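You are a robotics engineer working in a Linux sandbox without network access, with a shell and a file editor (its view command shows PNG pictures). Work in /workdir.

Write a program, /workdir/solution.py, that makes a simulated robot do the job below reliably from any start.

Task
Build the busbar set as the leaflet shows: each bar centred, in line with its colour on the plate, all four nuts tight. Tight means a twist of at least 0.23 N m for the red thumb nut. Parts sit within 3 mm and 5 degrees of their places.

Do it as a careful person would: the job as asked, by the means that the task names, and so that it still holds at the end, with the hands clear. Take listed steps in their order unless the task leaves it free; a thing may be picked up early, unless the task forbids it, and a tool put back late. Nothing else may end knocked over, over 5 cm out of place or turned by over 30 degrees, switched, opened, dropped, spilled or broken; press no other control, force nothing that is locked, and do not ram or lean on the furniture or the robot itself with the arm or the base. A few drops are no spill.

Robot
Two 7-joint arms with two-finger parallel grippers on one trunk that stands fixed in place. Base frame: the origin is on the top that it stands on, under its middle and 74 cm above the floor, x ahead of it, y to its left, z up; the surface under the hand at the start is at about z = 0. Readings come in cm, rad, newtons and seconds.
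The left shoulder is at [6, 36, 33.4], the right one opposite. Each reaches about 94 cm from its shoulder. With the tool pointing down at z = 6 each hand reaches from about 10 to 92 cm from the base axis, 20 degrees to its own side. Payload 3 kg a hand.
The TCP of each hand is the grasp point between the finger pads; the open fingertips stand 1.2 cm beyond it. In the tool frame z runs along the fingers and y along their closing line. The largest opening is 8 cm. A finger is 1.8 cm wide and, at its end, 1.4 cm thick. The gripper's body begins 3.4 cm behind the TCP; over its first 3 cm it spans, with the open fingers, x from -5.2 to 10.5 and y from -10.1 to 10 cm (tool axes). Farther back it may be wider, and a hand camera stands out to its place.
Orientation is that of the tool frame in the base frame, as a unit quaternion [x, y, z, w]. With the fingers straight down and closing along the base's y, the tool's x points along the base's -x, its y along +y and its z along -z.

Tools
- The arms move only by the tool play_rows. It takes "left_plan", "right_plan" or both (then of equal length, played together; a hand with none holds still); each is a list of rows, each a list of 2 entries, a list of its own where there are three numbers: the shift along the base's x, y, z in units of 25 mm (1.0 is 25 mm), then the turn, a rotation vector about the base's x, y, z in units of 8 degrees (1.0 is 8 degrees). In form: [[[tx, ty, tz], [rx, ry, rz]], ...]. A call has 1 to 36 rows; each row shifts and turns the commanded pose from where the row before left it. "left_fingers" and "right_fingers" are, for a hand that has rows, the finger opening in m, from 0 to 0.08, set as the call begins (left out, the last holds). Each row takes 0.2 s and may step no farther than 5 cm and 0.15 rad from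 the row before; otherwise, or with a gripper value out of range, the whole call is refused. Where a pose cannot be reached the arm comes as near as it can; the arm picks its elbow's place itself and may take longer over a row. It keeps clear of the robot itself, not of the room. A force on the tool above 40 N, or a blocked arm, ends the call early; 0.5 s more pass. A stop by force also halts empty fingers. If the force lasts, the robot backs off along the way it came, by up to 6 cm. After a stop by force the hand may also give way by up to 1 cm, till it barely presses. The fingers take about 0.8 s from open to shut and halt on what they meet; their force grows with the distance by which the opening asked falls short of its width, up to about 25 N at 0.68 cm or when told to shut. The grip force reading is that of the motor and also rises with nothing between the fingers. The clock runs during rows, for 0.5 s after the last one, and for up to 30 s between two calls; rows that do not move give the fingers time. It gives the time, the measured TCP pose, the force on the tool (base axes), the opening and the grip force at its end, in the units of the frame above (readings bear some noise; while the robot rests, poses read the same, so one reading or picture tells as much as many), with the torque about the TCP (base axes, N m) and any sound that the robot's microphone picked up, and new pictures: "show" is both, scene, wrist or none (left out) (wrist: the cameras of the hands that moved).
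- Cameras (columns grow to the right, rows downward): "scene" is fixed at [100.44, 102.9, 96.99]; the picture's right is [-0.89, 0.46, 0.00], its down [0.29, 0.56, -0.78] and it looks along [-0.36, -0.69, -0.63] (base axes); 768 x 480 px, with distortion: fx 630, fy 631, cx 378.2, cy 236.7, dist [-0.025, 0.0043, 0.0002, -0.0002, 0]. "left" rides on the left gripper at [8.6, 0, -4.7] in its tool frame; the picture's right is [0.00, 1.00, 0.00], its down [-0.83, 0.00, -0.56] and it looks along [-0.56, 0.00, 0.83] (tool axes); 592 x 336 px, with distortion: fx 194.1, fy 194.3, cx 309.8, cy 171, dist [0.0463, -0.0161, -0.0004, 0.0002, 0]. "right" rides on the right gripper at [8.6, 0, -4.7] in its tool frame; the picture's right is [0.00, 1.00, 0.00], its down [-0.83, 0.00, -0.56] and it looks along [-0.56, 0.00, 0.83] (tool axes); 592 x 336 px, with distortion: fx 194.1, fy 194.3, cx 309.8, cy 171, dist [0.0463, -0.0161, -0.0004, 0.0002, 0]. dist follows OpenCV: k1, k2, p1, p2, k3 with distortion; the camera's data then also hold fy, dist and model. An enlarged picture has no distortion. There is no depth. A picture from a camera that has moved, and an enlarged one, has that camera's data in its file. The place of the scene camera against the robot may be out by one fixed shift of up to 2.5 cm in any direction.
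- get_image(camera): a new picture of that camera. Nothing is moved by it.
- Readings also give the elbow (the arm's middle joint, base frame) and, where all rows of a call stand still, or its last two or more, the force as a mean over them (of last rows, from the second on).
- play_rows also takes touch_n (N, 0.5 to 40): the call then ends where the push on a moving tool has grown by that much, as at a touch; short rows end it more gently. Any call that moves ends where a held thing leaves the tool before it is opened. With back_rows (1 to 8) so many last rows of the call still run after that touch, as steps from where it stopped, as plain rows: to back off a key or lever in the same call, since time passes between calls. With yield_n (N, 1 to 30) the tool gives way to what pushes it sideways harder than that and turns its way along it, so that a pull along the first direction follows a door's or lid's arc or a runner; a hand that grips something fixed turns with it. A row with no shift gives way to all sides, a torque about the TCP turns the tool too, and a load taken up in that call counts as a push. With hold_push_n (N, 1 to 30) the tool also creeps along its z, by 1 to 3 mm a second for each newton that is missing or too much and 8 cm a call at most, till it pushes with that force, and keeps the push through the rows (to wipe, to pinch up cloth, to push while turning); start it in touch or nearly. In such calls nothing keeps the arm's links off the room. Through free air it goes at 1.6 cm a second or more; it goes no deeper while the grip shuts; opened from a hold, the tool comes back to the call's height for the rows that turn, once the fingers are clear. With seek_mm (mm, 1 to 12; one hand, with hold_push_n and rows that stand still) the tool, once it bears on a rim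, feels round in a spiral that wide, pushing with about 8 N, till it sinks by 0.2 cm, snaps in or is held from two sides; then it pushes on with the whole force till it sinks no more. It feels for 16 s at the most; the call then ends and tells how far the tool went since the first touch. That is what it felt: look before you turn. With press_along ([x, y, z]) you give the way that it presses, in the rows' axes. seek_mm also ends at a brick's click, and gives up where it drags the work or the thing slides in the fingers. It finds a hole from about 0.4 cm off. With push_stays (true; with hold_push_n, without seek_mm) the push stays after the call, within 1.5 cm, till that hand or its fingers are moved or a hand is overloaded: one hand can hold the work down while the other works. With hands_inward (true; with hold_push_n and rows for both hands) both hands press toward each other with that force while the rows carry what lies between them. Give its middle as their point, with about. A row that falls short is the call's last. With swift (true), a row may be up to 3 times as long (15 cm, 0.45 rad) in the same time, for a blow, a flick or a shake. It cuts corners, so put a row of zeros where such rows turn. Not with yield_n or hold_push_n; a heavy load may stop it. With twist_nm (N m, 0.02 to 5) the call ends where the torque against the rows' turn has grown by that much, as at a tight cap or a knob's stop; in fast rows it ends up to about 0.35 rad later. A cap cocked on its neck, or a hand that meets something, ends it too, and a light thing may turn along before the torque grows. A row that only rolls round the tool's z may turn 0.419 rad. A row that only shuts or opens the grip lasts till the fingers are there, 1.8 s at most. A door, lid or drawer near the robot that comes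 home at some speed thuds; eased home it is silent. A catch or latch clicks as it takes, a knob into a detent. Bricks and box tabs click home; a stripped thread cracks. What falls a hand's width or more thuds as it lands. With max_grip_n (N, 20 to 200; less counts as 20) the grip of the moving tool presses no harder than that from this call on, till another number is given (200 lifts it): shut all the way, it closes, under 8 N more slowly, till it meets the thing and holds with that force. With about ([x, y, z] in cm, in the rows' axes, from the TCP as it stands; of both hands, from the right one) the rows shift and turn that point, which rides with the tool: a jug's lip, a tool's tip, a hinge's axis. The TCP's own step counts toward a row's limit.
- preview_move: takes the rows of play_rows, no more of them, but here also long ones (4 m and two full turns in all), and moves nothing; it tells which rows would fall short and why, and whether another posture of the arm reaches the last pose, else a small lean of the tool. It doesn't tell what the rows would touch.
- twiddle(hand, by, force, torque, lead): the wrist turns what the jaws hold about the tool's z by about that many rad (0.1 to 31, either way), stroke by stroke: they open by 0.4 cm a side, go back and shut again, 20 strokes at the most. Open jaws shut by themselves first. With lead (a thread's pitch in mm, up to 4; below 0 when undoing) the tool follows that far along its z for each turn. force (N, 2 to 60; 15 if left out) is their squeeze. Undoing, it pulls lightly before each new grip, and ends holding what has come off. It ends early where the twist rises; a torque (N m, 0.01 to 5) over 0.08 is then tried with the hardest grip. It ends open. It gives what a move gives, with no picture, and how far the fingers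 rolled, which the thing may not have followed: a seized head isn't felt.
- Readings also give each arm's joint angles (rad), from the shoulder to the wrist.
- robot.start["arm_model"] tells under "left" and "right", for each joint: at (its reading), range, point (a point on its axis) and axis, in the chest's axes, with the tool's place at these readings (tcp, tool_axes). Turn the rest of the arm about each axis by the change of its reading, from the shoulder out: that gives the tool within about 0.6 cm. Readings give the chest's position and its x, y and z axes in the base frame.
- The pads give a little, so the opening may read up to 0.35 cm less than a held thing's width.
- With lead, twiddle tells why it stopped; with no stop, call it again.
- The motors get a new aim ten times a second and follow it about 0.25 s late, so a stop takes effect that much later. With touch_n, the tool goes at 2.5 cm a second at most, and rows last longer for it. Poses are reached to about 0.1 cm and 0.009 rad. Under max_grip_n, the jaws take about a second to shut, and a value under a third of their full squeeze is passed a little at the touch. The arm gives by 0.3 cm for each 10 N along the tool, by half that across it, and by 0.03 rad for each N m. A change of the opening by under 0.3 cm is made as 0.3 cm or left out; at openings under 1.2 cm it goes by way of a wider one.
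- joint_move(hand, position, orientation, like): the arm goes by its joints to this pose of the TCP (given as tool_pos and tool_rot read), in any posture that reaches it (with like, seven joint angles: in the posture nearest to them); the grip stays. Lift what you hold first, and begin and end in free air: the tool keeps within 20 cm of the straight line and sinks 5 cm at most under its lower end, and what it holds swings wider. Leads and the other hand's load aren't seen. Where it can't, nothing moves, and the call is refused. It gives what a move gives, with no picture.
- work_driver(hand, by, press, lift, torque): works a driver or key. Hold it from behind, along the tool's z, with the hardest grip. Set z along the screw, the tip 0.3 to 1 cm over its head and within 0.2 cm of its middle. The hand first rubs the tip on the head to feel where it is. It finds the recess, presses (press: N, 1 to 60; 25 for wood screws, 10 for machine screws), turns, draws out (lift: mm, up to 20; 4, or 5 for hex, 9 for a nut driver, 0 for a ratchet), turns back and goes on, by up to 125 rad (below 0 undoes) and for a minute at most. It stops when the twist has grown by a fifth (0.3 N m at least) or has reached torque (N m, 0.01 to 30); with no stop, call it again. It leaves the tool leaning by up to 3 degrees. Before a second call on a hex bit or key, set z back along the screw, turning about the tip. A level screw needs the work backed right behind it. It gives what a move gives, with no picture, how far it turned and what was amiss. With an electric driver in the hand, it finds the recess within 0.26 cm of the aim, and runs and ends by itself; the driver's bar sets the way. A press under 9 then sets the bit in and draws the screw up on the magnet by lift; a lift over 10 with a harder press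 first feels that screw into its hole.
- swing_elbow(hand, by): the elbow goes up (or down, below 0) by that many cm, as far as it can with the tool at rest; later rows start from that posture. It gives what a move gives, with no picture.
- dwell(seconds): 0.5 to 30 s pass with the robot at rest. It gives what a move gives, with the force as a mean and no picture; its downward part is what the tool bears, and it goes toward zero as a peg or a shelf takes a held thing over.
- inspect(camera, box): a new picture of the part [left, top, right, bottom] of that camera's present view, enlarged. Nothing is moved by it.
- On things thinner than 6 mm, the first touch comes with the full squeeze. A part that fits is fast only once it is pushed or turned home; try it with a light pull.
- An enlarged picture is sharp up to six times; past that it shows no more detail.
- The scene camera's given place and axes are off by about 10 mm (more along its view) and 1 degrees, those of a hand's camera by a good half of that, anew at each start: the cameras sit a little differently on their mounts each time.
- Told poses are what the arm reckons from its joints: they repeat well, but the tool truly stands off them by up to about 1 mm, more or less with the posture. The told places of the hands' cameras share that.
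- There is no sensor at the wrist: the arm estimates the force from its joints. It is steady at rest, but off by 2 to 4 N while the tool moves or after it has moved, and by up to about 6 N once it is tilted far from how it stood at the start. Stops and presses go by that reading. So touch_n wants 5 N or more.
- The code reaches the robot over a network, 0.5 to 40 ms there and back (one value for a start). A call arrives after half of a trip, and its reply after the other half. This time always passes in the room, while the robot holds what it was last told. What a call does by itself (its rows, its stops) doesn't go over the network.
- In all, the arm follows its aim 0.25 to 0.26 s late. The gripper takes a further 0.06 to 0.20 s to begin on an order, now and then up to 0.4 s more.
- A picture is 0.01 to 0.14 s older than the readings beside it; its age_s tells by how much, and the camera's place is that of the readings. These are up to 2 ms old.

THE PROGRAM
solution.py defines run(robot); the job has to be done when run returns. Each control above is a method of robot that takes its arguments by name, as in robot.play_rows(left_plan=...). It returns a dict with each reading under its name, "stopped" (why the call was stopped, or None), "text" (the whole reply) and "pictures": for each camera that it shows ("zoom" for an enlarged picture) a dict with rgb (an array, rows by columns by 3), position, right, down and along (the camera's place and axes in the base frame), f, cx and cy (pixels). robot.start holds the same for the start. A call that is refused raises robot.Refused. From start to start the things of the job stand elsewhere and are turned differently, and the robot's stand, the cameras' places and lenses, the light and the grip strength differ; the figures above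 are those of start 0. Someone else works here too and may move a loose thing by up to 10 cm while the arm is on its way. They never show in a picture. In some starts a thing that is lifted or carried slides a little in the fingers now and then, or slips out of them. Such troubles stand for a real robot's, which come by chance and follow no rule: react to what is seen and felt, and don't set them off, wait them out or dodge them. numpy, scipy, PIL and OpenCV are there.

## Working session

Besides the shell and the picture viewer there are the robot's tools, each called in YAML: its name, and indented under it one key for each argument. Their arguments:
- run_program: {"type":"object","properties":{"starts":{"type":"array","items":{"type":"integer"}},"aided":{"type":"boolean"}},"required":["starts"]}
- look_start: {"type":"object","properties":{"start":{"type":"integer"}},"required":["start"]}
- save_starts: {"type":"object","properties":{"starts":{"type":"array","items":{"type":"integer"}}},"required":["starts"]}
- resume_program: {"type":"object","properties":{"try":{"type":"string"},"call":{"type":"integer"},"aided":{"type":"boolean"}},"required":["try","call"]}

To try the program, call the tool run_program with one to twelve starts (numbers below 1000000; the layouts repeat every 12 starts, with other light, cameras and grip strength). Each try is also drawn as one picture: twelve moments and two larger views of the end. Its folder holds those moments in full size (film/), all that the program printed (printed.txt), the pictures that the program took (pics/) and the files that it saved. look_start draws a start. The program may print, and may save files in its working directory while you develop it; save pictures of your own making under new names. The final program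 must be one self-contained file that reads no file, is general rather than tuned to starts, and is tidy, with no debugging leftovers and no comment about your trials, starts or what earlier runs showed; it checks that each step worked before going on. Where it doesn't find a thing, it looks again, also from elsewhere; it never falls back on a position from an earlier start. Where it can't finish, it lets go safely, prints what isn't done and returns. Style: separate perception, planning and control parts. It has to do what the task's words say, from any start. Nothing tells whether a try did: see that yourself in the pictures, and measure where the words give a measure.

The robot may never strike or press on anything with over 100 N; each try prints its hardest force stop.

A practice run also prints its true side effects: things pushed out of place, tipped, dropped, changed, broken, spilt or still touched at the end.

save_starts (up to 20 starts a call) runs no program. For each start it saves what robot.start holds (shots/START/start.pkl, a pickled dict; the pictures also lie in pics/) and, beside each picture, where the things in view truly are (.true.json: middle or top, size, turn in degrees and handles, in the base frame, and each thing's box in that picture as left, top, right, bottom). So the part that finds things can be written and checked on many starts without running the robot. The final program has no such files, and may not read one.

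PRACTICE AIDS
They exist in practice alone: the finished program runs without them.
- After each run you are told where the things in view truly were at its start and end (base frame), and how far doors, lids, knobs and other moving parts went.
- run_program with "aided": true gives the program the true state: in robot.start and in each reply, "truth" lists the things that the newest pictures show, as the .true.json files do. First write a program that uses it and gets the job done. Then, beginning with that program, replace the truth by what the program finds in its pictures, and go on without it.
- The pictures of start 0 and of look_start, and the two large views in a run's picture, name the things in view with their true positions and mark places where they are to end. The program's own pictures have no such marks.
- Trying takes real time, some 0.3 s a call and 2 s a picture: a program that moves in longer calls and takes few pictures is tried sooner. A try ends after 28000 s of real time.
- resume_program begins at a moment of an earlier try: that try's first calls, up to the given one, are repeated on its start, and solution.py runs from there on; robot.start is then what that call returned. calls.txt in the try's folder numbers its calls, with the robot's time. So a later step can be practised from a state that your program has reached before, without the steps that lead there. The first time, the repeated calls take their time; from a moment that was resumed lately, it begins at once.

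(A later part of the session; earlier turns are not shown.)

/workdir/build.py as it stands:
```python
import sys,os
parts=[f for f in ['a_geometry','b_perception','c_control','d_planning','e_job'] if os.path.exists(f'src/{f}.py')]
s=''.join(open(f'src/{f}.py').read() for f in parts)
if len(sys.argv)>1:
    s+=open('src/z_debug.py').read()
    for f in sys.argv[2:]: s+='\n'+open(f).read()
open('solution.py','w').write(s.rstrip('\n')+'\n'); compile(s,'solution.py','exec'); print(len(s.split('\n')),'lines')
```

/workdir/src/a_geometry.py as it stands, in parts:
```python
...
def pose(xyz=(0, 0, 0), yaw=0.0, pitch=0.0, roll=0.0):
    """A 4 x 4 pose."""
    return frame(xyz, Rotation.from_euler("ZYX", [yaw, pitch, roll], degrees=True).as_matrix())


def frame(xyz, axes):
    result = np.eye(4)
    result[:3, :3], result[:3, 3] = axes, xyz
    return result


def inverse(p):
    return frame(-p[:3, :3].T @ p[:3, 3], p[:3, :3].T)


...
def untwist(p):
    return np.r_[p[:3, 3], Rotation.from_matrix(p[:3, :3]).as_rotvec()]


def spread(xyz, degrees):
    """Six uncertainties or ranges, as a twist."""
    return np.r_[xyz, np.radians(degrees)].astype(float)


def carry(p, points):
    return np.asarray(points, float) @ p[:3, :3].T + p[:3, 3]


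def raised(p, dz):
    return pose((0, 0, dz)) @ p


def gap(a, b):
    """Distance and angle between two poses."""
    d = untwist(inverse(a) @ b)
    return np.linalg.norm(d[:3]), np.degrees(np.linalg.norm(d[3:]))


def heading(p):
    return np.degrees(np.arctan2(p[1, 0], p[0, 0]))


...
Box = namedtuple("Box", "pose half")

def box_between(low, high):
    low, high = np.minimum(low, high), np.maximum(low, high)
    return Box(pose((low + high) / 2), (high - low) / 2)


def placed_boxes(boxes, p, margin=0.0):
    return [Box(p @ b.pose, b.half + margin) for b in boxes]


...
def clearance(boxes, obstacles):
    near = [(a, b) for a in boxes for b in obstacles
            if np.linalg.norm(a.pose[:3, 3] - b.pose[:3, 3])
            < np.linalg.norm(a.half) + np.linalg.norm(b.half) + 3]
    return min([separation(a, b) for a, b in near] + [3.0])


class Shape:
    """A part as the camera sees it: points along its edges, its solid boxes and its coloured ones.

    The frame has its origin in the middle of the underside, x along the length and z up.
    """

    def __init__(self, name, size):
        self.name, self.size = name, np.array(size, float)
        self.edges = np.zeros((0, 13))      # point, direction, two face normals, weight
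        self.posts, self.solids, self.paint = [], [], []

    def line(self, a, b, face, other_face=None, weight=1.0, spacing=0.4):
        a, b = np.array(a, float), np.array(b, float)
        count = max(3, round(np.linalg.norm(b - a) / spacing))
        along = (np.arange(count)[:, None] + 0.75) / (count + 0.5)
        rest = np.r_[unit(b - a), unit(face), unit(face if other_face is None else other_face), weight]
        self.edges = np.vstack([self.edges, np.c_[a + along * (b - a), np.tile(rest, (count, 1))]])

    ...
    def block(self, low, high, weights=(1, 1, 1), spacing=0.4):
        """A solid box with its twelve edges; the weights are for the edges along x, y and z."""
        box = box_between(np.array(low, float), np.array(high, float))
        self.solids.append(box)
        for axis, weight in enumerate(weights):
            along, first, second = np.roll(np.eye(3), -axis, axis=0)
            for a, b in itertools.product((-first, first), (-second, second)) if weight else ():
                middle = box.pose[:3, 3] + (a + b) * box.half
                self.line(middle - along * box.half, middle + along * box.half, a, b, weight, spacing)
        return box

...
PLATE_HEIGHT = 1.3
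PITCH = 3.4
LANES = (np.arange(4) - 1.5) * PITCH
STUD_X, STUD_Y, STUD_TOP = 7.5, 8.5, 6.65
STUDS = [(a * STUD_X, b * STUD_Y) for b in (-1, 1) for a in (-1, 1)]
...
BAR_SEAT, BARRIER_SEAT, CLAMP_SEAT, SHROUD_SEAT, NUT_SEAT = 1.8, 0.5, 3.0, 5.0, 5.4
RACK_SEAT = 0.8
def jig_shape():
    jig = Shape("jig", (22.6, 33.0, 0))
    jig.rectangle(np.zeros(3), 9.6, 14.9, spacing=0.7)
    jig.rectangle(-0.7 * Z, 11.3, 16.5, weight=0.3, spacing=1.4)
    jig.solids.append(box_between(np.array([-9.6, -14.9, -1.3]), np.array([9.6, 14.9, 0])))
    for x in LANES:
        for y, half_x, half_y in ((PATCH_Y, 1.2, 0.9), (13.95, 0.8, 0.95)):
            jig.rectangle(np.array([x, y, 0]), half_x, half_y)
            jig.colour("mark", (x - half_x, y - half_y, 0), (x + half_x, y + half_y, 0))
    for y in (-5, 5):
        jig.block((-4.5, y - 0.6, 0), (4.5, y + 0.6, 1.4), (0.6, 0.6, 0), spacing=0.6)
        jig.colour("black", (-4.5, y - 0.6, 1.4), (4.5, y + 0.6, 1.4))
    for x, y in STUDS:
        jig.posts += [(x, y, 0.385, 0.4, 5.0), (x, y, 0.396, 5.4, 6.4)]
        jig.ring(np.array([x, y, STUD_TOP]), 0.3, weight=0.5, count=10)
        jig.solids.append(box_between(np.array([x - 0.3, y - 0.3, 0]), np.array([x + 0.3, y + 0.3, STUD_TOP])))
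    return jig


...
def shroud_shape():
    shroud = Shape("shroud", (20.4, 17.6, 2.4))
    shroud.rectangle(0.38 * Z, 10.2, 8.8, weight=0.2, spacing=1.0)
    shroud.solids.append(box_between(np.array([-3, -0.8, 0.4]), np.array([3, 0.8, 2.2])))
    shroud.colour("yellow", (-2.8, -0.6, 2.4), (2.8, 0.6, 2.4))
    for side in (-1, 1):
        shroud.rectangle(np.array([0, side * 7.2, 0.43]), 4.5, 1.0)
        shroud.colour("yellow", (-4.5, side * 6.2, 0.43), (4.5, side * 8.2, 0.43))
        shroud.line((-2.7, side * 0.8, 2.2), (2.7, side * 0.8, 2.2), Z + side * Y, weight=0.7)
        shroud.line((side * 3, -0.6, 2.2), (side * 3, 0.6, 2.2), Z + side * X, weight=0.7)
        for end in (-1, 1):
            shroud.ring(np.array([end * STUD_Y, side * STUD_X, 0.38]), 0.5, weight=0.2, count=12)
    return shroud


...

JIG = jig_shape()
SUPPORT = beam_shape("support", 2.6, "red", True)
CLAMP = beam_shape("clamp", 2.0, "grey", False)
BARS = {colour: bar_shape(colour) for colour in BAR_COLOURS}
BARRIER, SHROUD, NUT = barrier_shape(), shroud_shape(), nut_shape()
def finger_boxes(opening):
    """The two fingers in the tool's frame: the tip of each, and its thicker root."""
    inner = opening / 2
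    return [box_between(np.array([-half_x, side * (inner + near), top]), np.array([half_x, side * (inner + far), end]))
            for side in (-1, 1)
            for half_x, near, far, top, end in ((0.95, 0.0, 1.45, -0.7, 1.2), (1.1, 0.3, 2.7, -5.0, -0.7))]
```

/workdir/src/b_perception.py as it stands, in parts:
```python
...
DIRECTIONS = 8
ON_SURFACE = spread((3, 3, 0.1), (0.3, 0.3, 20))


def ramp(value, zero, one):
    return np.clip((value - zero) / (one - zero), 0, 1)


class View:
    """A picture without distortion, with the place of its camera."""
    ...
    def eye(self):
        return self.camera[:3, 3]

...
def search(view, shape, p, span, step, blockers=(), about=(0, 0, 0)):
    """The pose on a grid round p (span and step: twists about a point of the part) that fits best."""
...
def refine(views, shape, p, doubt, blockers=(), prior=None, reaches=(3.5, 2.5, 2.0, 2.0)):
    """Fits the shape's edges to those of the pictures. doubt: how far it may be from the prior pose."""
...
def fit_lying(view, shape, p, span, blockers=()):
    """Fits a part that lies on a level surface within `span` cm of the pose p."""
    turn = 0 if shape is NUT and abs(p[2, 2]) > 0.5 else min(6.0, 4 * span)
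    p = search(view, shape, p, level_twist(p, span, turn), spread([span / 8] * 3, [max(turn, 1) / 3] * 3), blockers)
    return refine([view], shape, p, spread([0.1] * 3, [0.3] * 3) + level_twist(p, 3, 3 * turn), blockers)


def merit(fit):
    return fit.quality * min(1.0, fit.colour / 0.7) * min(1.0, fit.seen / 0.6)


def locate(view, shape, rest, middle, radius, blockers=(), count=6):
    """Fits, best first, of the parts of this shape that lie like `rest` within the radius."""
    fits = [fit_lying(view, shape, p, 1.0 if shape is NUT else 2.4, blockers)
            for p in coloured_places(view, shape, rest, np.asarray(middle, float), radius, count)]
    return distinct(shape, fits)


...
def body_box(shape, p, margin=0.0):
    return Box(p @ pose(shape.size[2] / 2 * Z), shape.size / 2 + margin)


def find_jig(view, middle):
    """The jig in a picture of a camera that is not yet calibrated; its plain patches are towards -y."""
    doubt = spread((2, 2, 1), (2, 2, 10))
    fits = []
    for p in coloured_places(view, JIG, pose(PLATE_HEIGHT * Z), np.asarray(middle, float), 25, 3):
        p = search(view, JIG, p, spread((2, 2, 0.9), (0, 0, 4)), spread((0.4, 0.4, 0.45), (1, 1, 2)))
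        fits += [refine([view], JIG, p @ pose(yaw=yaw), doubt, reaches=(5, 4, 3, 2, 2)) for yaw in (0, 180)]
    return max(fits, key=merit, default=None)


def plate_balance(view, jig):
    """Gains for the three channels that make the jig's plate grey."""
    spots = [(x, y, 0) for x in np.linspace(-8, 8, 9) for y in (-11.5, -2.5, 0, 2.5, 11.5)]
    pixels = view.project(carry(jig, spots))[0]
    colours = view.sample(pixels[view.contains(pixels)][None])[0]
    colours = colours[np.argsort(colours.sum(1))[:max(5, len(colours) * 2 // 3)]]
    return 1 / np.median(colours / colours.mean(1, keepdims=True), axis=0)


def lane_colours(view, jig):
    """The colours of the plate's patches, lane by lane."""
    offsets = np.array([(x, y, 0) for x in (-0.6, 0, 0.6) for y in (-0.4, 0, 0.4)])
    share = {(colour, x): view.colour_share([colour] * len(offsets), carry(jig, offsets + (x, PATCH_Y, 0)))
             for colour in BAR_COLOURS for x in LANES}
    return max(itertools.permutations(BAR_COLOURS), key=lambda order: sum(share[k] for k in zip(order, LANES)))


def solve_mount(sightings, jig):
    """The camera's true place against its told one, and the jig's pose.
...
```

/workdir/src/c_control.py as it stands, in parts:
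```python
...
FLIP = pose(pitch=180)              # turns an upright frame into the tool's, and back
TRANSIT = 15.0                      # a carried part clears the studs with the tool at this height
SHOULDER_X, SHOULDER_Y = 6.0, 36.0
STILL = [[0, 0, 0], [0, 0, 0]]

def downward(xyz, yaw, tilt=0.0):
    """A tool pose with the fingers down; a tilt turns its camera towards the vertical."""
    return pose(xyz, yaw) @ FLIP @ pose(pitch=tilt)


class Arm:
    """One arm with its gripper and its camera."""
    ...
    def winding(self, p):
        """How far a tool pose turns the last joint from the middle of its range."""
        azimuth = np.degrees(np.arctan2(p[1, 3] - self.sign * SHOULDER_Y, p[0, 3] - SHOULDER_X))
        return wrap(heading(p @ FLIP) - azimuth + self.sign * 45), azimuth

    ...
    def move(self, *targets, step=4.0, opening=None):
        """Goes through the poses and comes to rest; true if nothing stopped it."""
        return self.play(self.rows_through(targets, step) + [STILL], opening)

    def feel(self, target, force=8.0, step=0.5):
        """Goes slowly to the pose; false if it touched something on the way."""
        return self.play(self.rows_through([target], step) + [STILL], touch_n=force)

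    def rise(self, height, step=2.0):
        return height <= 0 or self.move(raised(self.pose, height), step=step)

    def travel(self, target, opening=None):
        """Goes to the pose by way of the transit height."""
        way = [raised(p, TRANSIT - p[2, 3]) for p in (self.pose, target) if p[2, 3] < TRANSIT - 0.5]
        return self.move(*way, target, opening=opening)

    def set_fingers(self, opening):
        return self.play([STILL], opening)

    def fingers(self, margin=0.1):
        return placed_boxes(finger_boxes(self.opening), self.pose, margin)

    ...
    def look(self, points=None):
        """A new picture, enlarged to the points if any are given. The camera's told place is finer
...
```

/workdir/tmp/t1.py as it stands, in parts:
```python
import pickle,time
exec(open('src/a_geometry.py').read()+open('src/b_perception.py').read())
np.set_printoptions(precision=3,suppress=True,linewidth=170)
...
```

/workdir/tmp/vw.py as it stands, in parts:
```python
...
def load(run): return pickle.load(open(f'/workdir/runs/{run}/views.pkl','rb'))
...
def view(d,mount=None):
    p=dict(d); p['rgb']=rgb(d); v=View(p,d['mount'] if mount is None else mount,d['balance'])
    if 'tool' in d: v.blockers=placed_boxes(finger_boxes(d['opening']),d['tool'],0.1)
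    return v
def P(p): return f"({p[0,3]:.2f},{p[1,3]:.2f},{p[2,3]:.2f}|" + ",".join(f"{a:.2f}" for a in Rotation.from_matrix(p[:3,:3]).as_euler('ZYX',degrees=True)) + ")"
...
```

View /workdir/tmp/m.png

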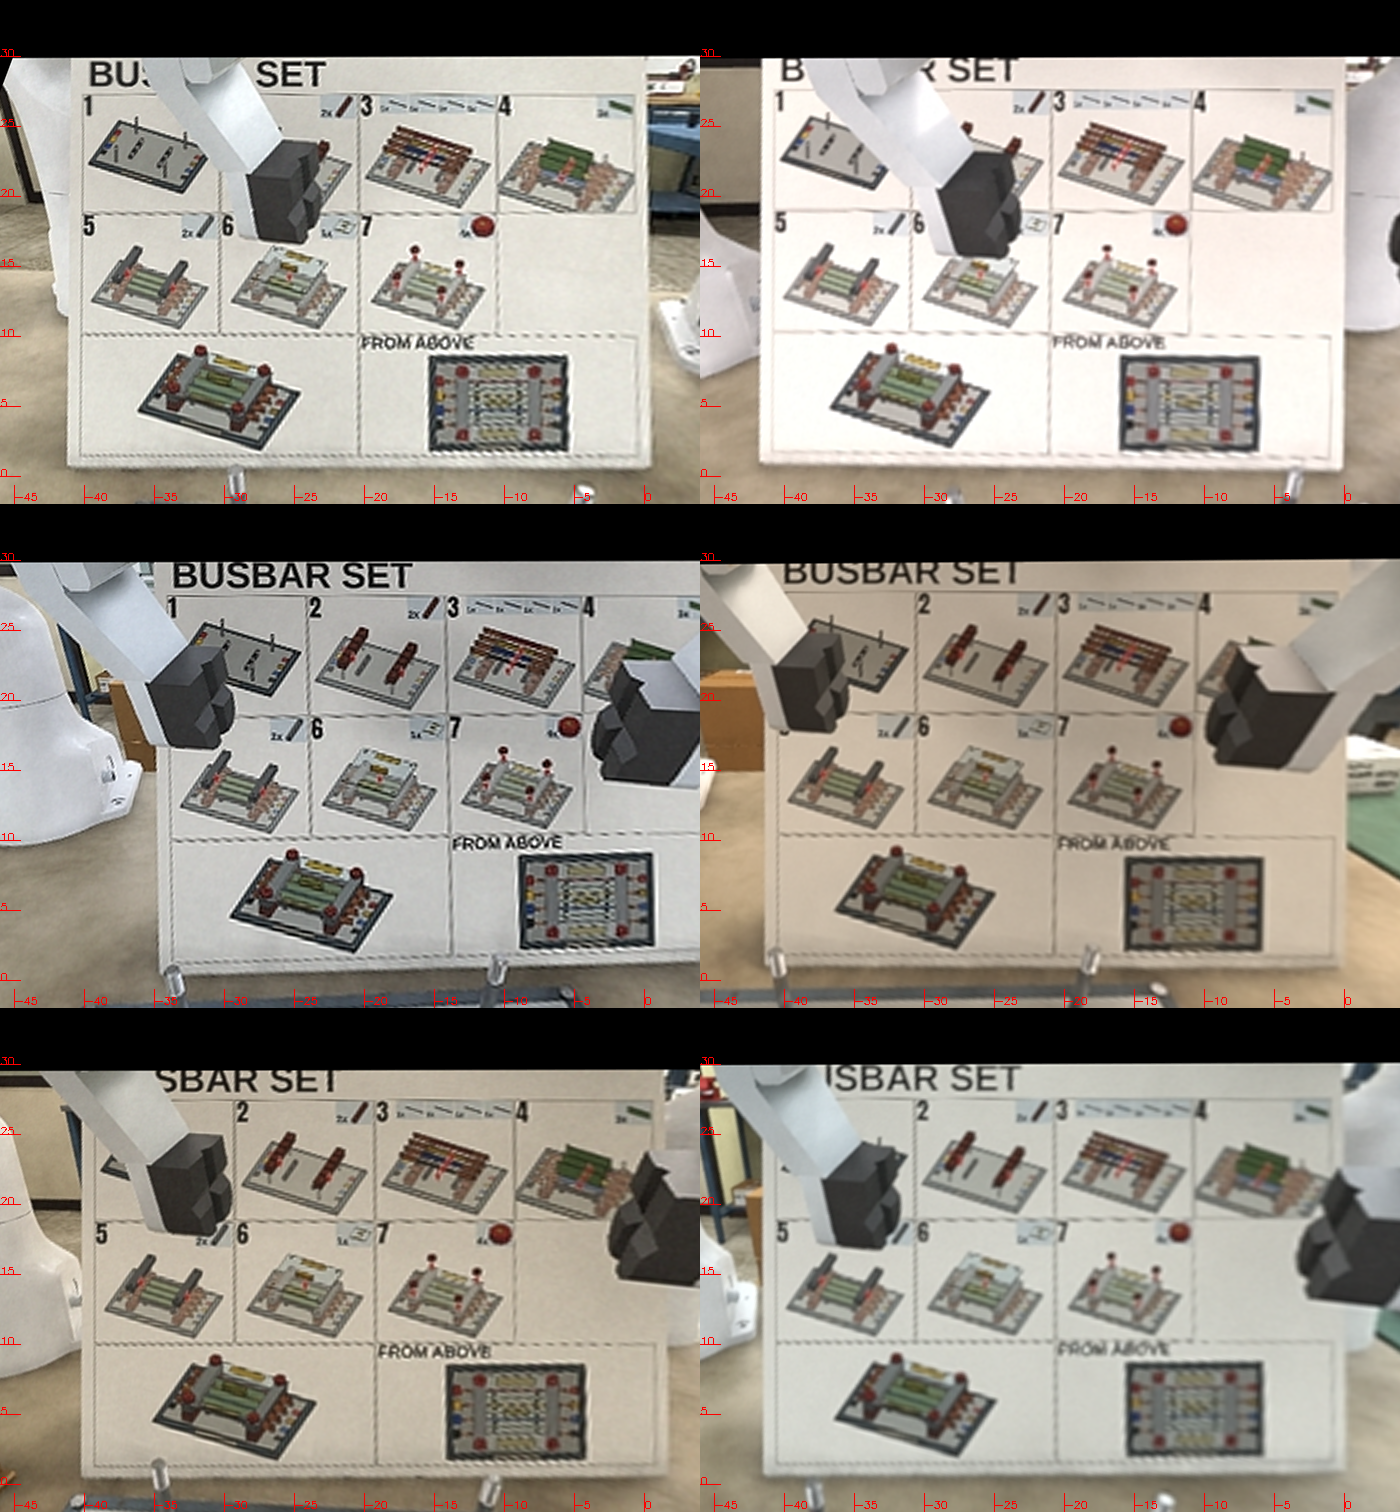

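```bash
cd /workdir && python3 - <<'E'
s=open('src/a_geometry.py').read()
s=s.replace('''JIG = jig_shape()
''','''def leaflet_shape():
    """The leaflet's board, which leans back towards +y, with its ruled lines."""
    leaflet = Shape("leaflet", (41.6, 0, 0))
    board = pose(roll=60.5)
    lines = [((-20.8, y), (20.8, y)) for y in (0.7, 10.15, 18.8, 27.3)]
    lines += [((x, 0.7), (x, 27.3)) for x in (-20.8, 0, 20.8)]
    lines += [((x, 1.7), (x, 8.65)) for x in (5.05, 15.05)] + [((5.05, y), (15.05, y)) for y in (1.7, 8.65)]
    for a, b in lines:
        leaflet.line(carry(board, (*a, 0)), carry(board, (*b, 0)), board[:3, 2], spacing=1.0,
                     weight=3 if 5 < a[0] < 16 else 1)
    leaflet.solids.append(Box(board @ pose((0, 16, -3)), np.array([20.8, 16, 3])))
    return leaflet


JIG, LEAFLET = jig_shape(), leaflet_shape()
''')
s+='''

def hand_boxes(opening):
    """The fingers, the rail that they run on, and the wrist with its camera."""
    return finger_boxes(opening) + [box_between(np.array([-2.8, -10.3, -12]), np.array([2.8, 10.3, -3.5])),
                                    box_between(np.array([-5.2, -4.0, -12]), np.array([10.5, 4.0, -3.4]))]
'''
open('src/a_geometry.py','w').write(s)
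s=open('src/b_perception.py').read()
s=s.replace('ON_SURFACE = spread((3, 3, 0.1), (0.3, 0.3, 20))\n','')
s=s.replace('''def plate_balance(''','''def find_leaflet(view, jig):
    """The leaflet, which stands behind the jig."""
    p = search(view, LEAFLET, jig @ pose((-18, 0, -PLATE_HEIGHT), 90), spread((16, 7, 0), (0, 0, 16)),
               spread((0.7, 0.7, 0.7), (2, 2, 2)))
    return refine([view], LEAFLET, p, spread((2, 2, 0.2), (1, 0.3, 5)))


def plate_balance(''')
open('src/b_perception.py','w').write(s)
E
python3 - <<'E'
import sys,re,json,time; sys.path.insert(0,'/workdir/tmp')
from vw import *
LF=pickle.load(open('/workdir/tmp/leaf.pkl','rb'))
for s in range(12):
    j,cs,n=LF[s]; V=load(f'008_start{s}'); o=[]
    for k in (4,5):
        t=time.time(); f=find_leaflet(view(V[k],V[5]['mount']),j); o.append(f'{P(f.pose)} q{f.quality:.2f} s{f.seen:.2f} {time.time()-t:.1f}s')
    print(s,cs.mean(0)[:2],*o)
E
```

```text
0 [28.37 -1.68] (28.79,-1.42,0.06|104.25,-0.06,-0.57) q0.98 s0.65 0.4s (28.71,-1.47,0.08|104.10,-0.06,0.04) q0.92 s0.94 0.2s
1 [27.84 -7.98] (28.70,-7.79,0.06|85.26,-0.12,-0.26) q0.95 s0.62 0.3s (28.70,-7.82,0.03|85.11,-0.29,0.03) q0.91 s0.93 0.5s
2 [29.62 -0.29] (30.02,-0.25,0.06|87.18,-0.12,-0.33) q0.90 s0.48 0.2s (29.92,-0.24,0.03|87.05,-0.35,0.36) q0.87 s0.89 0.4s
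3 [28.7  -0.34] (29.15,-0.63,0.04|79.92,-0.32,-0.23) q0.92 s0.63 0.3s (29.12,-0.68,0.17|79.75,0.02,-0.12) q0.89 s0.93 0.5s
4 [30.63 -9.69] (31.29,-9.64,0.09|88.38,0.02,-0.08) q1.00 s0.61 0.2s (31.34,-9.68,0.20|87.97,-0.18,-0.14) q0.95 s0.91 0.4s
5 [30.96  1.66] (31.76,5.03,0.23|89.75,0.03,-0.33) q0.94 s0.40 0.2s (31.59,5.18,0.11|89.69,0.15,-0.48) q0.92 s0.85 0.4s
6 [32.79  7.88] (33.11,7.94,0.15|88.68,-0.20,-0.62) q0.98 s0.43 0.3s (33.04,7.95,0.08|88.53,-0.30,0.05) q0.89 s0.86 0.6s
7 [25.48 -3.08] (25.92,-2.72,0.06|84.29,-0.14,0.17) q0.92 s0.58 0.3s (25.85,-2.74,0.02|84.40,-0.34,0.72) q0.94 s0.90 0.4s
8 [30.86  6.6 ] (31.31,7.01,0.23|89.57,0.08,-0.48) q0.93 s0.34 0.3s (31.05,7.23,0.03|89.53,-0.14,-0.26) q0.87 s0.86 0.4s
9 [28.95 -3.8 ] (28.85,-3.35,-0.06|87.40,-0.20,-0.87) q0.93 s0.55 0.3s (28.73,-3.41,0.04|86.93,0.18,0.43) q0.86 s0.90 0.6s
10 [28.59 -2.72] (28.90,-1.85,0.10|84.97,-0.07,-0.55) q0.99 s0.49 0.2s (28.73,-1.64,-0.11|85.38,-0.06,0.85) q0.86 s0.89 0.4s
11 [31.12 -6.53] (30.81,-6.13,-0.07|86.61,-0.26,-0.05) q0.83 s0.62 0.3s (31.35,-6.11,0.18|87.92,0.06,-0.36) q0.86 s0.93 0.4s
```

```bash
cd /workdir && python3 - <<'E'
s=open('src/a_geometry.py').read()
s=s.replace('''    """A part as the camera sees it: points along its edges, its solid boxes and its coloured ones.

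    The frame''','''    """A part's model: points along its edges, and boxes for what is opaque (solids), what is
    coloured (paint) and what a hand can run into (bulk).

    The frame''')
s=s.replace('''        self.posts, self.solids, self.paint = [], [], []
''','''        self.posts, self.solids, self.paint = [], [], []
        self.bulk = [Box(pose(size[2] / 2 * Z), self.size / 2)]
''')
s=s.replace('''np.array([x + 0.3, y + 0.3, STUD_TOP])))
''','''np.array([x + 0.3, y + 0.3, STUD_TOP])))
    jig.bulk = jig.solids + [box_between((-11.3, -16.5, -1.3), (11.3, 16.5, -0.7))]
''')
s=s.replace('''    shroud.colour("yellow", (-2.8''','''    shroud.bulk = shroud.solids + [box_between((-10.2, -8.8, 0), (10.2, 8.8, 0.4))]
    shroud.colour("yellow", (-2.8''')
s=s.replace("    leaflet.solids.append(Box(board @ pose((0, 16, -3)), np.array([20.8, 16, 3])))","    leaflet.solids = leaflet.bulk = [Box(board @ pose((0, 16, -3)), np.array([20.8, 16, 3]))]")
import re
s=re.sub(r'box_between\(np\.array\(\[([^\]]*)\]\), np\.array\(\[([^\]]*)\]\)\)',r'box_between((\1), (\2))',s)
s=s.replace('box_between(np.array(low, float), np.array(high, float))','box_between(low, high)')
open('src/a_geometry.py','w').write(s)

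s=open('src/b_perception.py').read()
s=s.replace('''def merit(fit):''','''def fit_held(view, shape, p, tcp):
    """Fits a part between the fingers. The pads fix three of its freedoms; in the others it may have slid."""
    doubt = spread((0.3, 0.07, 0.15), (0.5, 1.0, 0.5))
    slid = search(view, shape, p, spread((1.5, 0, 1.05), (0, 16, 0)), spread([0.15] * 3, [2] * 3),
                  about=carry(inverse(p), tcp))
    stayed, slid = refine([view], shape, p, doubt), refine([view], shape, slid, doubt)
    return slid if merit(slid) > merit(stayed) + 0.03 else stayed


def merit(fit):''')
open('src/b_perception.py','w').write(s)

s=open('src/c_control.py').read()
a=s.index('    def travel('); b=s.index('    def set_fingers(')
s=s[:a]+'''    def is_at(self, p):
        distance, angle = gap(self.pose, p)
        return distance < 0.4 and angle < 2.0

'''+s[b:]
s=s.replace('TRANSIT = 15.0                      # a carried part clears the studs with the tool at this height\n','')
open('src/c_control.py','w').write(s)
E
cat > src/d_planning.py <<'E'


# ======================================================================================
# Planning
# ======================================================================================

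# A place on the jig: the part's pose there, and the height at which its underside can first catch.
Seat = namedtuple("Seat", "name shape pose entry")
Part = namedtuple("Part", "shape pose merit")
# How a part is held: places of the TCP along it (best first), its height, the width between the
# pads, and how much wider the fingers may go in its seat.
Grip = namedtuple("Grip", "places height width spare")
Grasp = namedtuple("Grasp", "arm part hold opening room")     # hold: the tool's pose in the part's frame

GRIPS = {
    SUPPORT: Grip((0, -3.4, 3.4, -5.5, 5.5), 2.75, 2.8, 0.7),
    BARRIER: Grip((0, -3, 3), 4.65, 0.3, 1.0),
    CLAMP: Grip((-1.7, 1.7, -5.4, 5.4), 2.2, 2.8, 0.8),
    SHROUD: Grip((0,), 1.9, 1.6, 1.2),
    NUT: Grip((0,), 1.55, 2.9, 0.9),
    **{bar: Grip((0, -3, 3), 1.9, 0.5, 1.0) for bar in BARS.values()},
}
TRANSIT = 16.0          # with the tool at this height, a carried part clears the studs
SWEEP = 14.5            # how far the hand or a carried part stands out from the TCP
PARKS = {"left": downward((45, 48, 30), -45), "right": downward((45, -48, 30), 45)}

# Poses from which a hand overlooks the table: a first round, and a second one from other sides.
LOOKOUTS = [
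    {"left": [downward((60, 10, 21), 0, 22), downward((44, 31, 21), 0, 22)],
     "right": [downward((60, -14, 21), 0, 22), downward((54, -38, 21), 0, 22), downward((36, -46, 21), 0, 22)]},
    {"left": [downward((60, 12, 21), -90, 22), downward((42, 32, 21), -90, 22), downward((50, 5, 24), -150, 15)],
     "right": [downward((60, -10, 21), 90, 22), downward((56, -36, 21), 90, 22), downward((36, -42, 21), 90, 22)]},
]


def plan_seats(colours):
    """The seats in the leaflet's order."""
    sides = (("right", -STUD_Y), ("left", STUD_Y))
    return ([Seat(f"{side} support", SUPPORT, pose((0, y, 0)), STUD_TOP) for side, y in sides]
            + [Seat(f"{colour} bar", BARS[colour], pose((x, 0, BAR_SEAT), 90), SUPPORT.size[2])
               for colour, x in zip(colours, LANES)]
            + [Seat(f"barrier {k + 1}", BARRIER, pose(((k - 1) * PITCH, 0, BARRIER_SEAT), 90), SUPPORT.size[2])
               for k in range(3)]
            + [Seat(f"{side} clamp", CLAMP, pose((0, y, CLAMP_SEAT)), STUD_TOP) for side, y in sides]
            + [Seat("shroud", SHROUD, pose((0, 0, SHROUD_SEAT), 90), STUD_TOP)]
            + [Seat(f"nut {k + 1}", NUT, pose((*STUDS[stud], NUT_SEAT)), STUD_TOP)
               for k, stud in enumerate((3, 2, 1, 0))])


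def stock_rest(shape):
    """How a part lies before it is used: upright, on the table or in the rack."""
    return pose(RACK_SEAT * Z) if shape.size[1] < 1 else np.eye(4)


def turns(shape):
    """The turns about its z that leave a part as it was."""
    return [pose(yaw=yaw) for yaw in range(0, 360, 30 if shape is NUT else 180)]


def bulk_of(parts):
    return [box for part in parts for box in placed_boxes(part.shape.bulk, part.pose)]


def solids_of(parts):
    return [box for part in parts for box in placed_boxes(part.shape.solids, part.pose)]


def consistent(parts, fixed):
    """The parts without those that would have to lie inside a fixed thing, or inside a surer part."""
    kept = []
    for part in sorted(parts, key=lambda p: (p.merit > 0.7 and p.shape is not NUT, p.merit), reverse=True):
        if clearance(bulk_of([part]), bulk_of(fixed + kept)) > -0.12:
            kept.append(part)
    return kept


def strain(arm, tool):
    """How awkward a tool pose is for an arm: 0 for easy ones, about 1 at its limits."""
    reach = np.linalg.norm(tool[:2, 3] - (SHOULDER_X, arm.sign * SHOULDER_Y))
    return ramp(abs(arm.winding(tool)[0]), 95, 160) + max(0.0, (reach - 45) / 40) ** 2


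def plan_grasps(arms, part, obstacles):
    """The ways to take a part, best first."""
    grip, ranked = GRIPS[part.shape], []
    for turn, (rank, place) in itertools.product(turns(part.shape), enumerate(grip.places)):
        turned, hold = part._replace(pose=part.pose @ turn), downward((place, 0, grip.height), 0)
        for opening in (grip.width + 1.3, grip.width + 0.9, grip.width + 0.55):
            hand = placed_boxes(hand_boxes(opening), turned.pose @ hold)
            room = min(clearance(hand[:4], obstacles), clearance(hand[4:], obstacles) - 0.4)
            if room > 0.3:
                break
        ranked += [(8 * max(0.3 - room, 0) + 0.3 * rank + strain(arm, turned.pose @ hold)
                    + abs(arm.winding(turned.pose @ hold)[0]) / 1000, Grasp(arm, turned, hold, opening, room))
                   for arm in arms]
    return [grasp for _, grasp in sorted(ranked, key=lambda entry: entry[0])]


def plan_turn(arm, shape, goal, hold, obstacles):
    """Which way round the part best goes to its goal."""
    def cost(turn):
        tool = goal @ turn @ hold
        return (strain(arm, tool) + abs(arm.winding(tool)[0]) / 1000
                - min(clearance(placed_boxes(hand_boxes(0), tool), obstacles), 2.0))
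    return min(turns(shape), key=cost)


def plan_route(start, goal, leaflet):
    """Poses that lead up, round the front of the leaflet, and down to the goal."""
    route = [raised(p, max(0.0, TRANSIT - p[2, 3])) for p in (start, goal)]
    distance, angle = gap(*route)
    if distance > 15 or angle > 60:
        front = carry(leaflet, [(side * LEAFLET.size[0] / 2, 5.5, 0) for side in (-1, 1)])[:, 0].max() + SWEEP
        route[1:1] = [pose((front - p[0, 3]) * X) @ p for p in route if p[0, 3] < front]
    route = [start] + route + [goal]
    return [b for a, b in zip(route, route[1:]) if max(gap(a, b)) > 0.001] or [goal]


def overview(tool, height=TRANSIT):
    """The pose from which the hand's camera looks down on what the tool would grasp."""
    return downward((*tool[:2, 3], height), heading(tool @ FLIP), 14)
E
cat > src/e_job.py <<'E'


# ======================================================================================
# The job
# ======================================================================================

class Trouble(Exception):
    """A step did not work."""


class Job:
    """Keeps track of where things are, and fills the jig's seats one by one."""

    def __init__(self, robot):
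        self.arms = [Arm(robot, "left"), Arm(robot, "right")]
        self.jigs = {}              # the jig's pose as each arm reckons it
        self.leaflet = None
        self.loose, self.built, self.seats = [], [], []
        self.held = None

    # ---- Knowing where things are ----

    def fixed(self, arm):
        jig = self.jigs[arm.side]
        return [Part(JIG, jig, 1), Part(LEAFLET, self.leaflet, 1)] \
            + [Part(seat.shape, jig @ seat.pose, 1) for seat in self.built]

    def go(self, arm, goal, opening=None):
        """Takes an arm across the table, with the other one out of its way."""
        for other in self.arms:
            if other is not arm and not other.is_at(PARKS[other.side]):
                other.move(*self.route(other, PARKS[other.side]))
        return arm.move(*self.route(arm, goal), opening=opening) and arm.is_at(goal)

    def route(self, arm, goal):
        return [goal] if self.leaflet is None else plan_route(arm.pose, goal, self.leaflet)

    def survey(self):
        """Finds the jig, calibrates both cameras on it, and looks over the table."""
        jig = self.first_sight(self.arms[0])
        for arm in self.arms:
            views = self.calibrate(arm, jig)
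            jig = self.jigs[arm.side]
            if self.leaflet is None:
                self.seats = plan_seats(lane_colours(views[0], jig))
                self.leaflet = self.sight_leaflet(arm, jig)
            self.look_over(arm, LOOKOUTS[0], list(GRIPS))

    def first_sight(self, arm):
        for y, yaw in ((0, 0), (-12, -20), (14, 0), (0, -60)):
            self.go(arm, downward((50, y, 26), yaw, 20))
            fit = find_jig(arm.look(), (45, y))
            if fit and merit(fit) > 0.45:
                return pose((*fit.pose[:2, 3], PLATE_HEIGHT), heading(fit.pose))
        raise Trouble("the jig was not found")

    def calibrate(self, arm, jig):
        """Looks at the jig from several sides, which tells how the camera sits on its mount."""
        sightings, views = [], []
        for y, yaw in ((-8, 0), (8, 0), (2, -90), (0, -165), (-4, -45), (0, -130), (3, 20)):
            self.go(arm, downward(jig[:3, 3] + (0, arm.sign * y, 17), arm.sign * yaw))
            view = arm.look()
            p = search(view, JIG, jig, spread((2, 2, 1.2), (0, 0, 2)), spread([0.4] * 3, [1] * 3))
            fit = refine([view], JIG, p, spread((2, 2, 1), (2, 2, 10)), reaches=(5, 4, 3, 2, 2))
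            if fit.quality > 0.65:
                sightings.append((view.told, inverse(view.camera) @ fit.pose))
                views.append(view)
            if len(views) >= 4:
                mount, where, miss = solve_mount(sightings, jig)
                if miss < 2.5:
                    for view in views:
                        view.camera = view.told @ mount
                    arm.mount, arm.balance, self.jigs[arm.side] = mount, plate_balance(views[0], where), where
                    return views
        raise Trouble(f"the {arm.side} camera's pictures of the jig do not agree")

    def sight_leaflet(self, arm, jig):
        for y, tilt in ((0, -10), (8, -20), (-8, -20)):
            self.go(arm, downward(jig[:3, 3] + (0, y, 19), -arm.sign * 165, tilt))
            fit = find_leaflet(arm.look(), jig)
            if fit.quality > 0.65:
                return fit.pose
        raise Trouble("the leaflet was not found")

    def note(self, arm, view, shape, middle, radius):
        """Adds the parts of this shape that a picture shows to the loose ones, and returns them."""
        fixed = self.fixed(arm)
        fits = locate(view, shape, stock_rest(shape), middle, radius, bulk_of(fixed), 3 if radius < 20 else 7)
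        parts = consistent([Part(shape, fit.pose, merit(fit)) for fit in fits
                            if merit(fit) > (0.3 if shape is NUT else 0.55)], fixed)
        self.loose = consistent(self.loose + parts, fixed)
        return parts

    def look_over(self, arm, lookouts, shapes):
        for lookout in lookouts[arm.side]:
            self.go(arm, lookout, opening=8)
            view = arm.look()
            for shape in shapes:
                self.note(arm, view, shape, lookout[:2, 3], 28)

    def forget(self, part):
        self.loose = [p for p in self.loose if p.shape is not part.shape or gap(p.pose, part.pose)[0] > 1.5]

    def obstacles(self, arm, part):
        return bulk_of(self.fixed(arm) + consistent(self.loose, [part]))

    def find(self, seat):
        """The grasp of a loose part for this seat."""
        for lookouts in LOOKOUTS + [None]:
            for arm in sorted(self.arms, key=lambda a: a.is_at(PARKS[a.side])):
                grasps = [plan_grasps(self.arms, part, self.obstacles(arm, part))[0]
                          for part in self.loose if part.shape is seat.shape]
                if grasps:
                    goal = self.jigs[arm.side] @ seat.pose
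                    return max(grasps, key=lambda g: min(g.room, 0.3) + min(g.part.merit, 0.75)
                               - 0.02 * abs(g.hold[0, 3]) - 0.015 * gap(g.part.pose, goal)[0] * (seat.shape is NUT))
                if lookouts:
                    self.look_over(arm, lookouts, [seat.shape])
        raise Trouble(f"no {seat.shape.name} was found")

    # ---- Taking a part ----

    def approach(self, grasp):
        """Brings the open fingers over the part, following it if it has been moved."""
        for _ in range(4):
            arm, part = grasp.arm, grasp.part
            self.go(arm, overview(part.pose @ grasp.hold), opening=8)
            self.forget(part)
            seen = self.note(arm, arm.look(), part.shape, part.pose[:2, 3], 13)
            if not seen:
                break
            part = min(seen, key=lambda p: gap(p.pose, grasp.part.pose)[0])
            grasp = plan_grasps([arm], part, self.obstacles(arm, part))[0]
            tool = grasp.part.pose @ grasp.hold
            hover = raised(tool, max(2.0, 7.2 - tool[2, 3]))
            if not self.go(arm, hover, opening=grasp.opening):
                raise Trouble(f"the hand did not get over the {part.shape.name}")
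            view = arm.look(corners(part.shape, part.pose, 1.5))
            fit = fit_lying(view, part.shape, grasp.part.pose, 0.8, solids_of(consistent(self.loose, [part])))
            if fit.quality > 0.6 and fit.colour > 0.5 and gap(fit.pose, grasp.part.pose)[0] < 0.6:
                return grasp._replace(part=part._replace(pose=fit.pose))
        raise Trouble(f"the {grasp.part.shape.name} is not where it was seen")

    def take(self, grasp):
        arm, shape, tool = grasp.arm, grasp.part.shape, grasp.part.pose @ grasp.hold
        arm.move(raised(tool, 1.8))
        if not arm.feel(tool) and arm.pose[2, 3] > tool[2, 3] + 0.2:
            arm.rise(3)
            raise Trouble(f"the fingers met something on their way to the {shape.name}")
        self.forget(grasp.part)
        arm.set_fingers(0)
        if abs(arm.opening - GRIPS[shape].width) > 0.4 or arm.opening < EMPTY:
            arm.set_fingers(grasp.opening)
            raise Trouble(f"the fingers missed the {shape.name}")
        offset = (inverse(grasp.part.pose) @ arm.pose)[:3, 3] * (1, 0, 1)
        self.held = grasp._replace(hold=frame(offset, grasp.hold[:3, :3]))
        arm.rise(2.5, step=0.8)

    def look_at_held(self, points=None):
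        """Measures how the part sits in the fingers; returns the picture and the part's pose."""
        arm, shape = self.held.arm, self.held.part.shape
        if arm.opening < EMPTY:
            raise Trouble(f"the {shape.name} has slipped out of the fingers")
        view = arm.look(points)
        fit = fit_held(view, shape, arm.pose @ inverse(self.held.hold), arm.pose[:3, 3])
        if fit.quality < 0.5:
            raise Trouble(f"the {shape.name} does not sit in the fingers as it should")
        self.held = self.held._replace(hold=inverse(fit.pose) @ arm.pose)
        return view, fit.pose

    # ---- Putting it in its seat ----

    def align(self, place, height):
        """Holds the part exactly over a place on the jig; returns that place as the camera saw it."""
        arm, shape = self.held.arm, self.held.part.shape
        ends = np.array([(-1, 0, 0), (1, 0, 0)]) * (0 if shape is NUT else STUD_Y)
        for _ in range(5):
            view, p = self.look_at_held()
            blockers = solids_of(self.fixed(arm)[2:] + [Part(shape, p, 1)])
            jig = refine([view], JIG, self.jigs[arm.side], spread((0.1, 0.1, 0.04), (0.1, 0.1, 0.3)),
                         placed_boxes(blockers, np.eye(4), 0.08)).pose
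            goal = jig @ place
            if np.abs(carry(inverse(goal) @ p, ends) - ends)[:, :2].max() < 0.03:
                break
            arm.move(raised(goal, height) @ self.held.hold)
        return goal

    def insert(self, seat):
        arm, jig = self.held.arm, self.jigs[self.held.arm.side]
        place = seat.pose @ plan_turn(arm, seat.shape, jig @ seat.pose, self.held.hold,
                                      placed_boxes(LEAFLET.bulk, self.leaflet))
        height = seat.entry + 0.6 - seat.pose[2, 3]
        tool = jig @ place @ self.held.hold
        self.go(arm, raised(tool, TRANSIT - tool[2, 3]))
        self.look_at_held()
        for force in (9, 13, 18):
            arm.feel(raised(jig @ place, height) @ self.held.hold)
            tool = self.align(place, height) @ self.held.hold
            arm.feel(raised(tool, height - 1.2), force, step=0.25)
            if not arm.reply["stopped"]:
                arm.feel(raised(tool, -0.2), force)
            if arm.pose[2, 3] < tool[2, 3] + 0.3:
                return
            arm.move(raised(tool, height + 0.3), step=1.0)
        raise Trouble(f"the {seat.shape.name} does not go into its seat")

    def release(self):
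        arm, grip = self.held.arm, GRIPS[self.held.part.shape]
        arm.set_fingers(grip.width + grip.spare)
        self.held = None
        arm.rise(3, step=1.0)

    def confirm(self, arm, seat):
        """Measures in a picture how far the part is from its seat."""
        self.go(arm, overview(arm.pose), opening=8)
        view, blockers = arm.look(), solids_of(self.fixed(arm)[2:])
        placed = Part(seat.shape, self.jigs[arm.side] @ seat.pose, 1)
        jig = refine([view], JIG, self.jigs[arm.side], spread((0.1, 0.1, 0.04), (0.1, 0.1, 0.3)),
                     blockers + solids_of([placed])).pose
        fit = fit_lying(view, seat.shape, jig @ seat.pose, 0.8, placed_boxes(blockers, np.eye(4), -0.05))
        distance, angle = gap(fit.pose, jig @ seat.pose)
        print(f"{seat.name}: {10 * distance:.1f} mm and {angle:.1f} degrees from its place", fit.quality, fit.colour)
        if fit.quality < 0.55 or distance > 0.22 or angle > 3:
            raise Trouble(f"the {seat.name} is not in its place")

    def fill(self, seat):
        for _ in range(4):
            try:
                grasp = self.approach(self.find(seat))
                self.take(grasp)
                break
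            except Trouble as trouble:
                print(trouble)
        self.insert(seat)
        self.release()
        self.confirm(grasp.arm, seat)
        self.built.append(seat)


def run(robot):
    job = Job(robot)
    try:
        job.survey()
        for seat in job.seats[:12]:
            job.fill(seat)
    except Trouble as trouble:
        print(trouble)
E
python3 - <<'E'
s=open('/workdir/src/b_perception.py').read()
s=s.replace('''def find_jig(''','''def corners(shape, p, margin):
    box = body_box(shape, p, margin)
    return carry(box.pose, np.array(list(itertools.product((-1, 1), repeat=3))) * box.half)


def find_jig(''')
open('/workdir/src/b_perception.py','w').write(s)
s=open('/workdir/src/c_control.py').read()
s=s.replace('''STILL = [''','''EMPTY = 0.08                        # shut fingers that hold nothing read less than this
STILL = [''')
open('/workdir/src/c_control.py','w').write(s)
E
cat > src/z_debug.py <<'E'


# ---------------- debug layer (never in the final program) ----------------
import pickle as _pk, re as _re, sys as _sys, time as _time, builtins as _bi, traceback as _tb
np.set_printoptions(precision=2, suppress=True, linewidth=200)
_VIEWS = []
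_LOG = open('log.txt', 'w')
_T0 = _time.time()
def _log(*a): _bi.print(*a, file=_LOG, flush=True)
def print(*a): _log('##', *a)
def _p(p): return f"({p[0,3]:.2f},{p[1,3]:.2f},{p[2,3]:.2f}|" + ",".join(f"{a:.2f}" for a in Rotation.from_matrix(p[:3,:3]).as_euler('ZYX',degrees=True)) + ")"
def _f(f): return f"{_p(f.pose)} q{f.quality:.2f} c{f.colour:.2f} s{f.seen:.2f} e{f.error[:3]}"
_oi = View.__init__
def _vi(self, picture, mount, balance, blockers=()):
    _oi(self, picture, mount, balance, blockers); self.n = len(_VIEWS)
    d = {k: v for k, v in picture.items() if k != 'rgb'}
    d.update(jpg=cv2.imencode('.jpg', picture['rgb'], [cv2.IMWRITE_JPEG_QUALITY, 97, cv2.IMWRITE_JPEG_SAMPLING_FACTOR, cv2.IMWRITE_JPEG_SAMPLING_FACTOR_444])[1], mount=mount.copy(), balance=np.array(balance), fits=[])
    _VIEWS.append(d)
View.__init__ = _vi
_ol = Arm.look
def _look(self, points=None):
    v = _ol(self, points); _VIEWS[-1].update(hand=self.side, tool=self.pose.copy(), opening=self.opening, time=self.reply['time'], by=_sys._getframe(1).f_code.co_name)
    _log(f"    view {v.n} {self.side} f{v.focal:.0f} noise {v.noise:.1f} {_VIEWS[-1]['by']}"); return v
Arm.look = _look
_orf = refine
def refine(views, shape, p, doubt, blockers=(), *a, **k):
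    f = _orf(views, shape, p, doubt, blockers, *a, **k)
    for v in views: _VIEWS[v.n]['fits'].append(dict(shape=shape.name, start=p, pose=f.pose, q=f.quality, c=f.colour, s=f.seen, e=f.error, blockers=[tuple(b) for b in blockers]))
    st = [x.name for x in _tb.extract_stack(limit=5)]
    if 'locate' not in st or merit(f) > 0.5: _log(f"      fit {shape.name} {_f(f)} d{untwist(inverse(p) @ f.pose) * [1,1,1,57.3,57.3,57.3]}")
    return f
_ot = Arm.take
def _take(self, reply):
    ok = _ot(self, reply)
    extra = [l for l in reply['text'].split('\n') if not l.startswith(('left_', 'right_', 'left joints', 'right joints', 'time', 'chest', 'stopped in', 'truth'))]
    st = _re.sub(r'\(\w+ hand\)|; the commanded pose.*', '', reply['stopped'] or '').replace('the force on the tool changed by as much as was asked', 'TOUCH')
    _log(f"    #{_N[0]} t{reply['time']:.1f} {self.side[0]} {_p(self.pose @ FLIP)} w{self.opening:.2f} F{self.force} M{np.array(reply[self.side + '_wrist_torque'])} {'STOP ' + st if st else ''} {extra or ''}")
    return ok
Arm.take = _take
_N = [0]; _TRUE = []
class _Robot:
    def __init__(self, r): self._r = r; self.start = r.start; self.Refused = r.Refused; self._truth(r.start)
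    def _truth(self, rep):
        t = rep.get('truth')
        if isinstance(t, dict): t = t.get('things') or [x for v in t.values() for x in (v['things'] if isinstance(v, dict) else v)]
        for x in t or []:
            k = (x['name'], tuple(x.get('centre', ())), x.get('yaw'), x.get('tilt'))
            if k not in _TRUE: _TRUE.append(k); _log('        TRUTH', *k)
    def __getattr__(self, n):
        def call(**k):
            _N[0] += 1
            try: rep = getattr(self._r, n)(**k)
            except self.Refused as e: _log('REFUSED', n, e); raise
            self._truth(rep); return rep
        return call
_SH = {s.name: s for s in [JIG, LEAFLET, *GRIPS]}
class _P(_pk.Pickler):
    def persistent_id(self, o):
        if isinstance(o, Shape): return ('shape', o.name)
        if isinstance(o, _Robot): return ('robot',)
        if isinstance(o, type) and o.__name__ in ('Job', 'Arm', 'Seat', 'Part', 'Grasp', 'Box', 'World'): return ('cls', o.__name__)
def _dump(job, name):
    with open(name, 'wb') as f: _P(f).dump(job)
def _restore(robot, name):
    class U(_pk.Unpickler):
        def persistent_load(self, i): return _SH[i[1]] if i[0] == 'shape' else robot if i[0] == 'robot' else globals()[i[1]]
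    job = U(open(name, 'rb')).load()
    for a in job.arms: a.take(robot.start)
    return job
def _wrap(cls, name):
    o = getattr(cls, name)
    def w(self, *a, **k):
        if name == 'fill': _dump(self, f'state{_N[0]}.pkl'); _save()
        d = [f"{x.arm.side} {_p(x.part.pose)} hold{x.hold[:3,3]} open{x.opening:.2f} room{x.room:.2f}" if isinstance(x, Grasp) else x.name if isinstance(x, Seat) else '' for x in a]
        _log(f"{'=====' if name == 'fill' else '  >'} {name} call {_N[0]} real {_time.time() - _T0:.0f}", *d)
        r = o(self, *a, **k)
        if name == 'look_at_held': _log('      hold', _p(self.held.hold @ FLIP))
        return r
    setattr(cls, name, w)
for _n in ('fill', 'approach', 'take', 'insert', 'align', 'release', 'confirm', 'look_at_held', 'tighten', 'recover', 'hand_over', 'put_down', 'find_fallen'):
    if hasattr(Job, _n): _wrap(Job, _n)
def _save(): _pk.dump(_VIEWS, open('views.pkl', 'wb'))
_orun = run
def _main(robot): _orun(robot)
def run(robot):
    try: _main(_Robot(robot))
    except Exception: _log(_tb.format_exc()); _bi.print(_tb.format_exc()[-600:])
    finally:
        _save(); _LOG.close()
        _bi.print(''.join([l for l in open('log.txt') if l.startswith('##')][-2:])[-300:], f'real {_time.time() - _T0:.0f}')
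E
python3 build.py debug
```

```text
1245 lines
```

run_program:
  starts: [0]
  aided: true

```text
start 0: the program ran to its end; ended at 118 s after 73 calls; force stops 0; side effects: bb low1 is still touched; picture: runs/009_start0/film.png
truly, at the start (base frame, cm): brown support middle [66.0, 6.5, 1.3], turned -172.0 degrees; grey clamp middle [36.9, 29.3, 1.0], turned -170.0 degrees; brown support middle [60.3, 7.3, 1.3], turned -173.0 degrees; grey clamp middle [27.7, 34.9, 1.0], turned 180.0 degrees; red busbar middle [61.7, -29.3, 1.8], turned 107.0 degrees; yellow busbar middle [69.7, -26.8, 1.8], turned 107.0 degrees; blue busbar middle [57.7, -30.6, 1.8], turned 107.0 degrees; black busbar middle [65.7, -28.1, 1.8], turned 107.0 degrees; phase barrier middle [53.7, -31.8, 3.1], turned 107.0 degrees; phase barrier middle [49.7, -33.1, 3.1], turned 107.0 degrees; phase barrier middle [45.7, -34.3, 3.1], turned 107.0 degrees; clear shroud middle [50.9, 35.0, 1.2], turned 87.0 degrees; red thumb nut middle [66.2, -6.5, 0.8], turned 95.0 degrees; red thumb nut middle [60.6, -5.4, 0.8], turned 100.0 degrees; red thumb nut middle [63.3, 19.8, 0.8], turned 95.0 degrees; red thumb nut middle [55.2, 20.4, 0.8], turned 100.0 degrees
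truly, at the end (base frame, cm): brown support middle [44.9, -5.3, 10.2], turned 100.0 degrees; grey clamp middle [36.9, 29.3, 1.0], turned -170.0 degrees; brown support middle [60.3, 7.3, 1.3], turned -173.0 degrees; grey clamp middle [27.7, 34.9, 1.0], turned 180.0 degrees; red busbar middle [61.7, -29.3, 1.8], turned 107.0 degrees; yellow busbar middle [69.7, -26.8, 1.8], turned 107.0 degrees; blue busbar middle [57.7, -30.6, 1.8], turned 107.0 degrees; black busbar middle [65.7, -28.1, 1.8], turned 107.0 degrees; phase barrier middle [53.7, -31.8, 3.1], turned 107.0 degrees; phase barrier middle [49.7, -33.1, 3.1], turned 107.0 degrees; phase barrier middle [45.7, -34.3, 3.1], turned 107.0 degrees; clear shroud middle [50.9, 35.0, 1.2], turned 87.0 degrees; red thumb nut middle [66.2, -6.5, 0.8], turned 95.0 degrees; red thumb nut middle [60.6, -5.4, 0.8], turned 100.0 degrees; red thumb nut middle [63.3, 19.8, 0.8], turned 95.0 degrees; red thumb nut middle [55.2, 20.4, 0.8], turned 100.0 degrees
## the support does not go into its seat
 real 129
```

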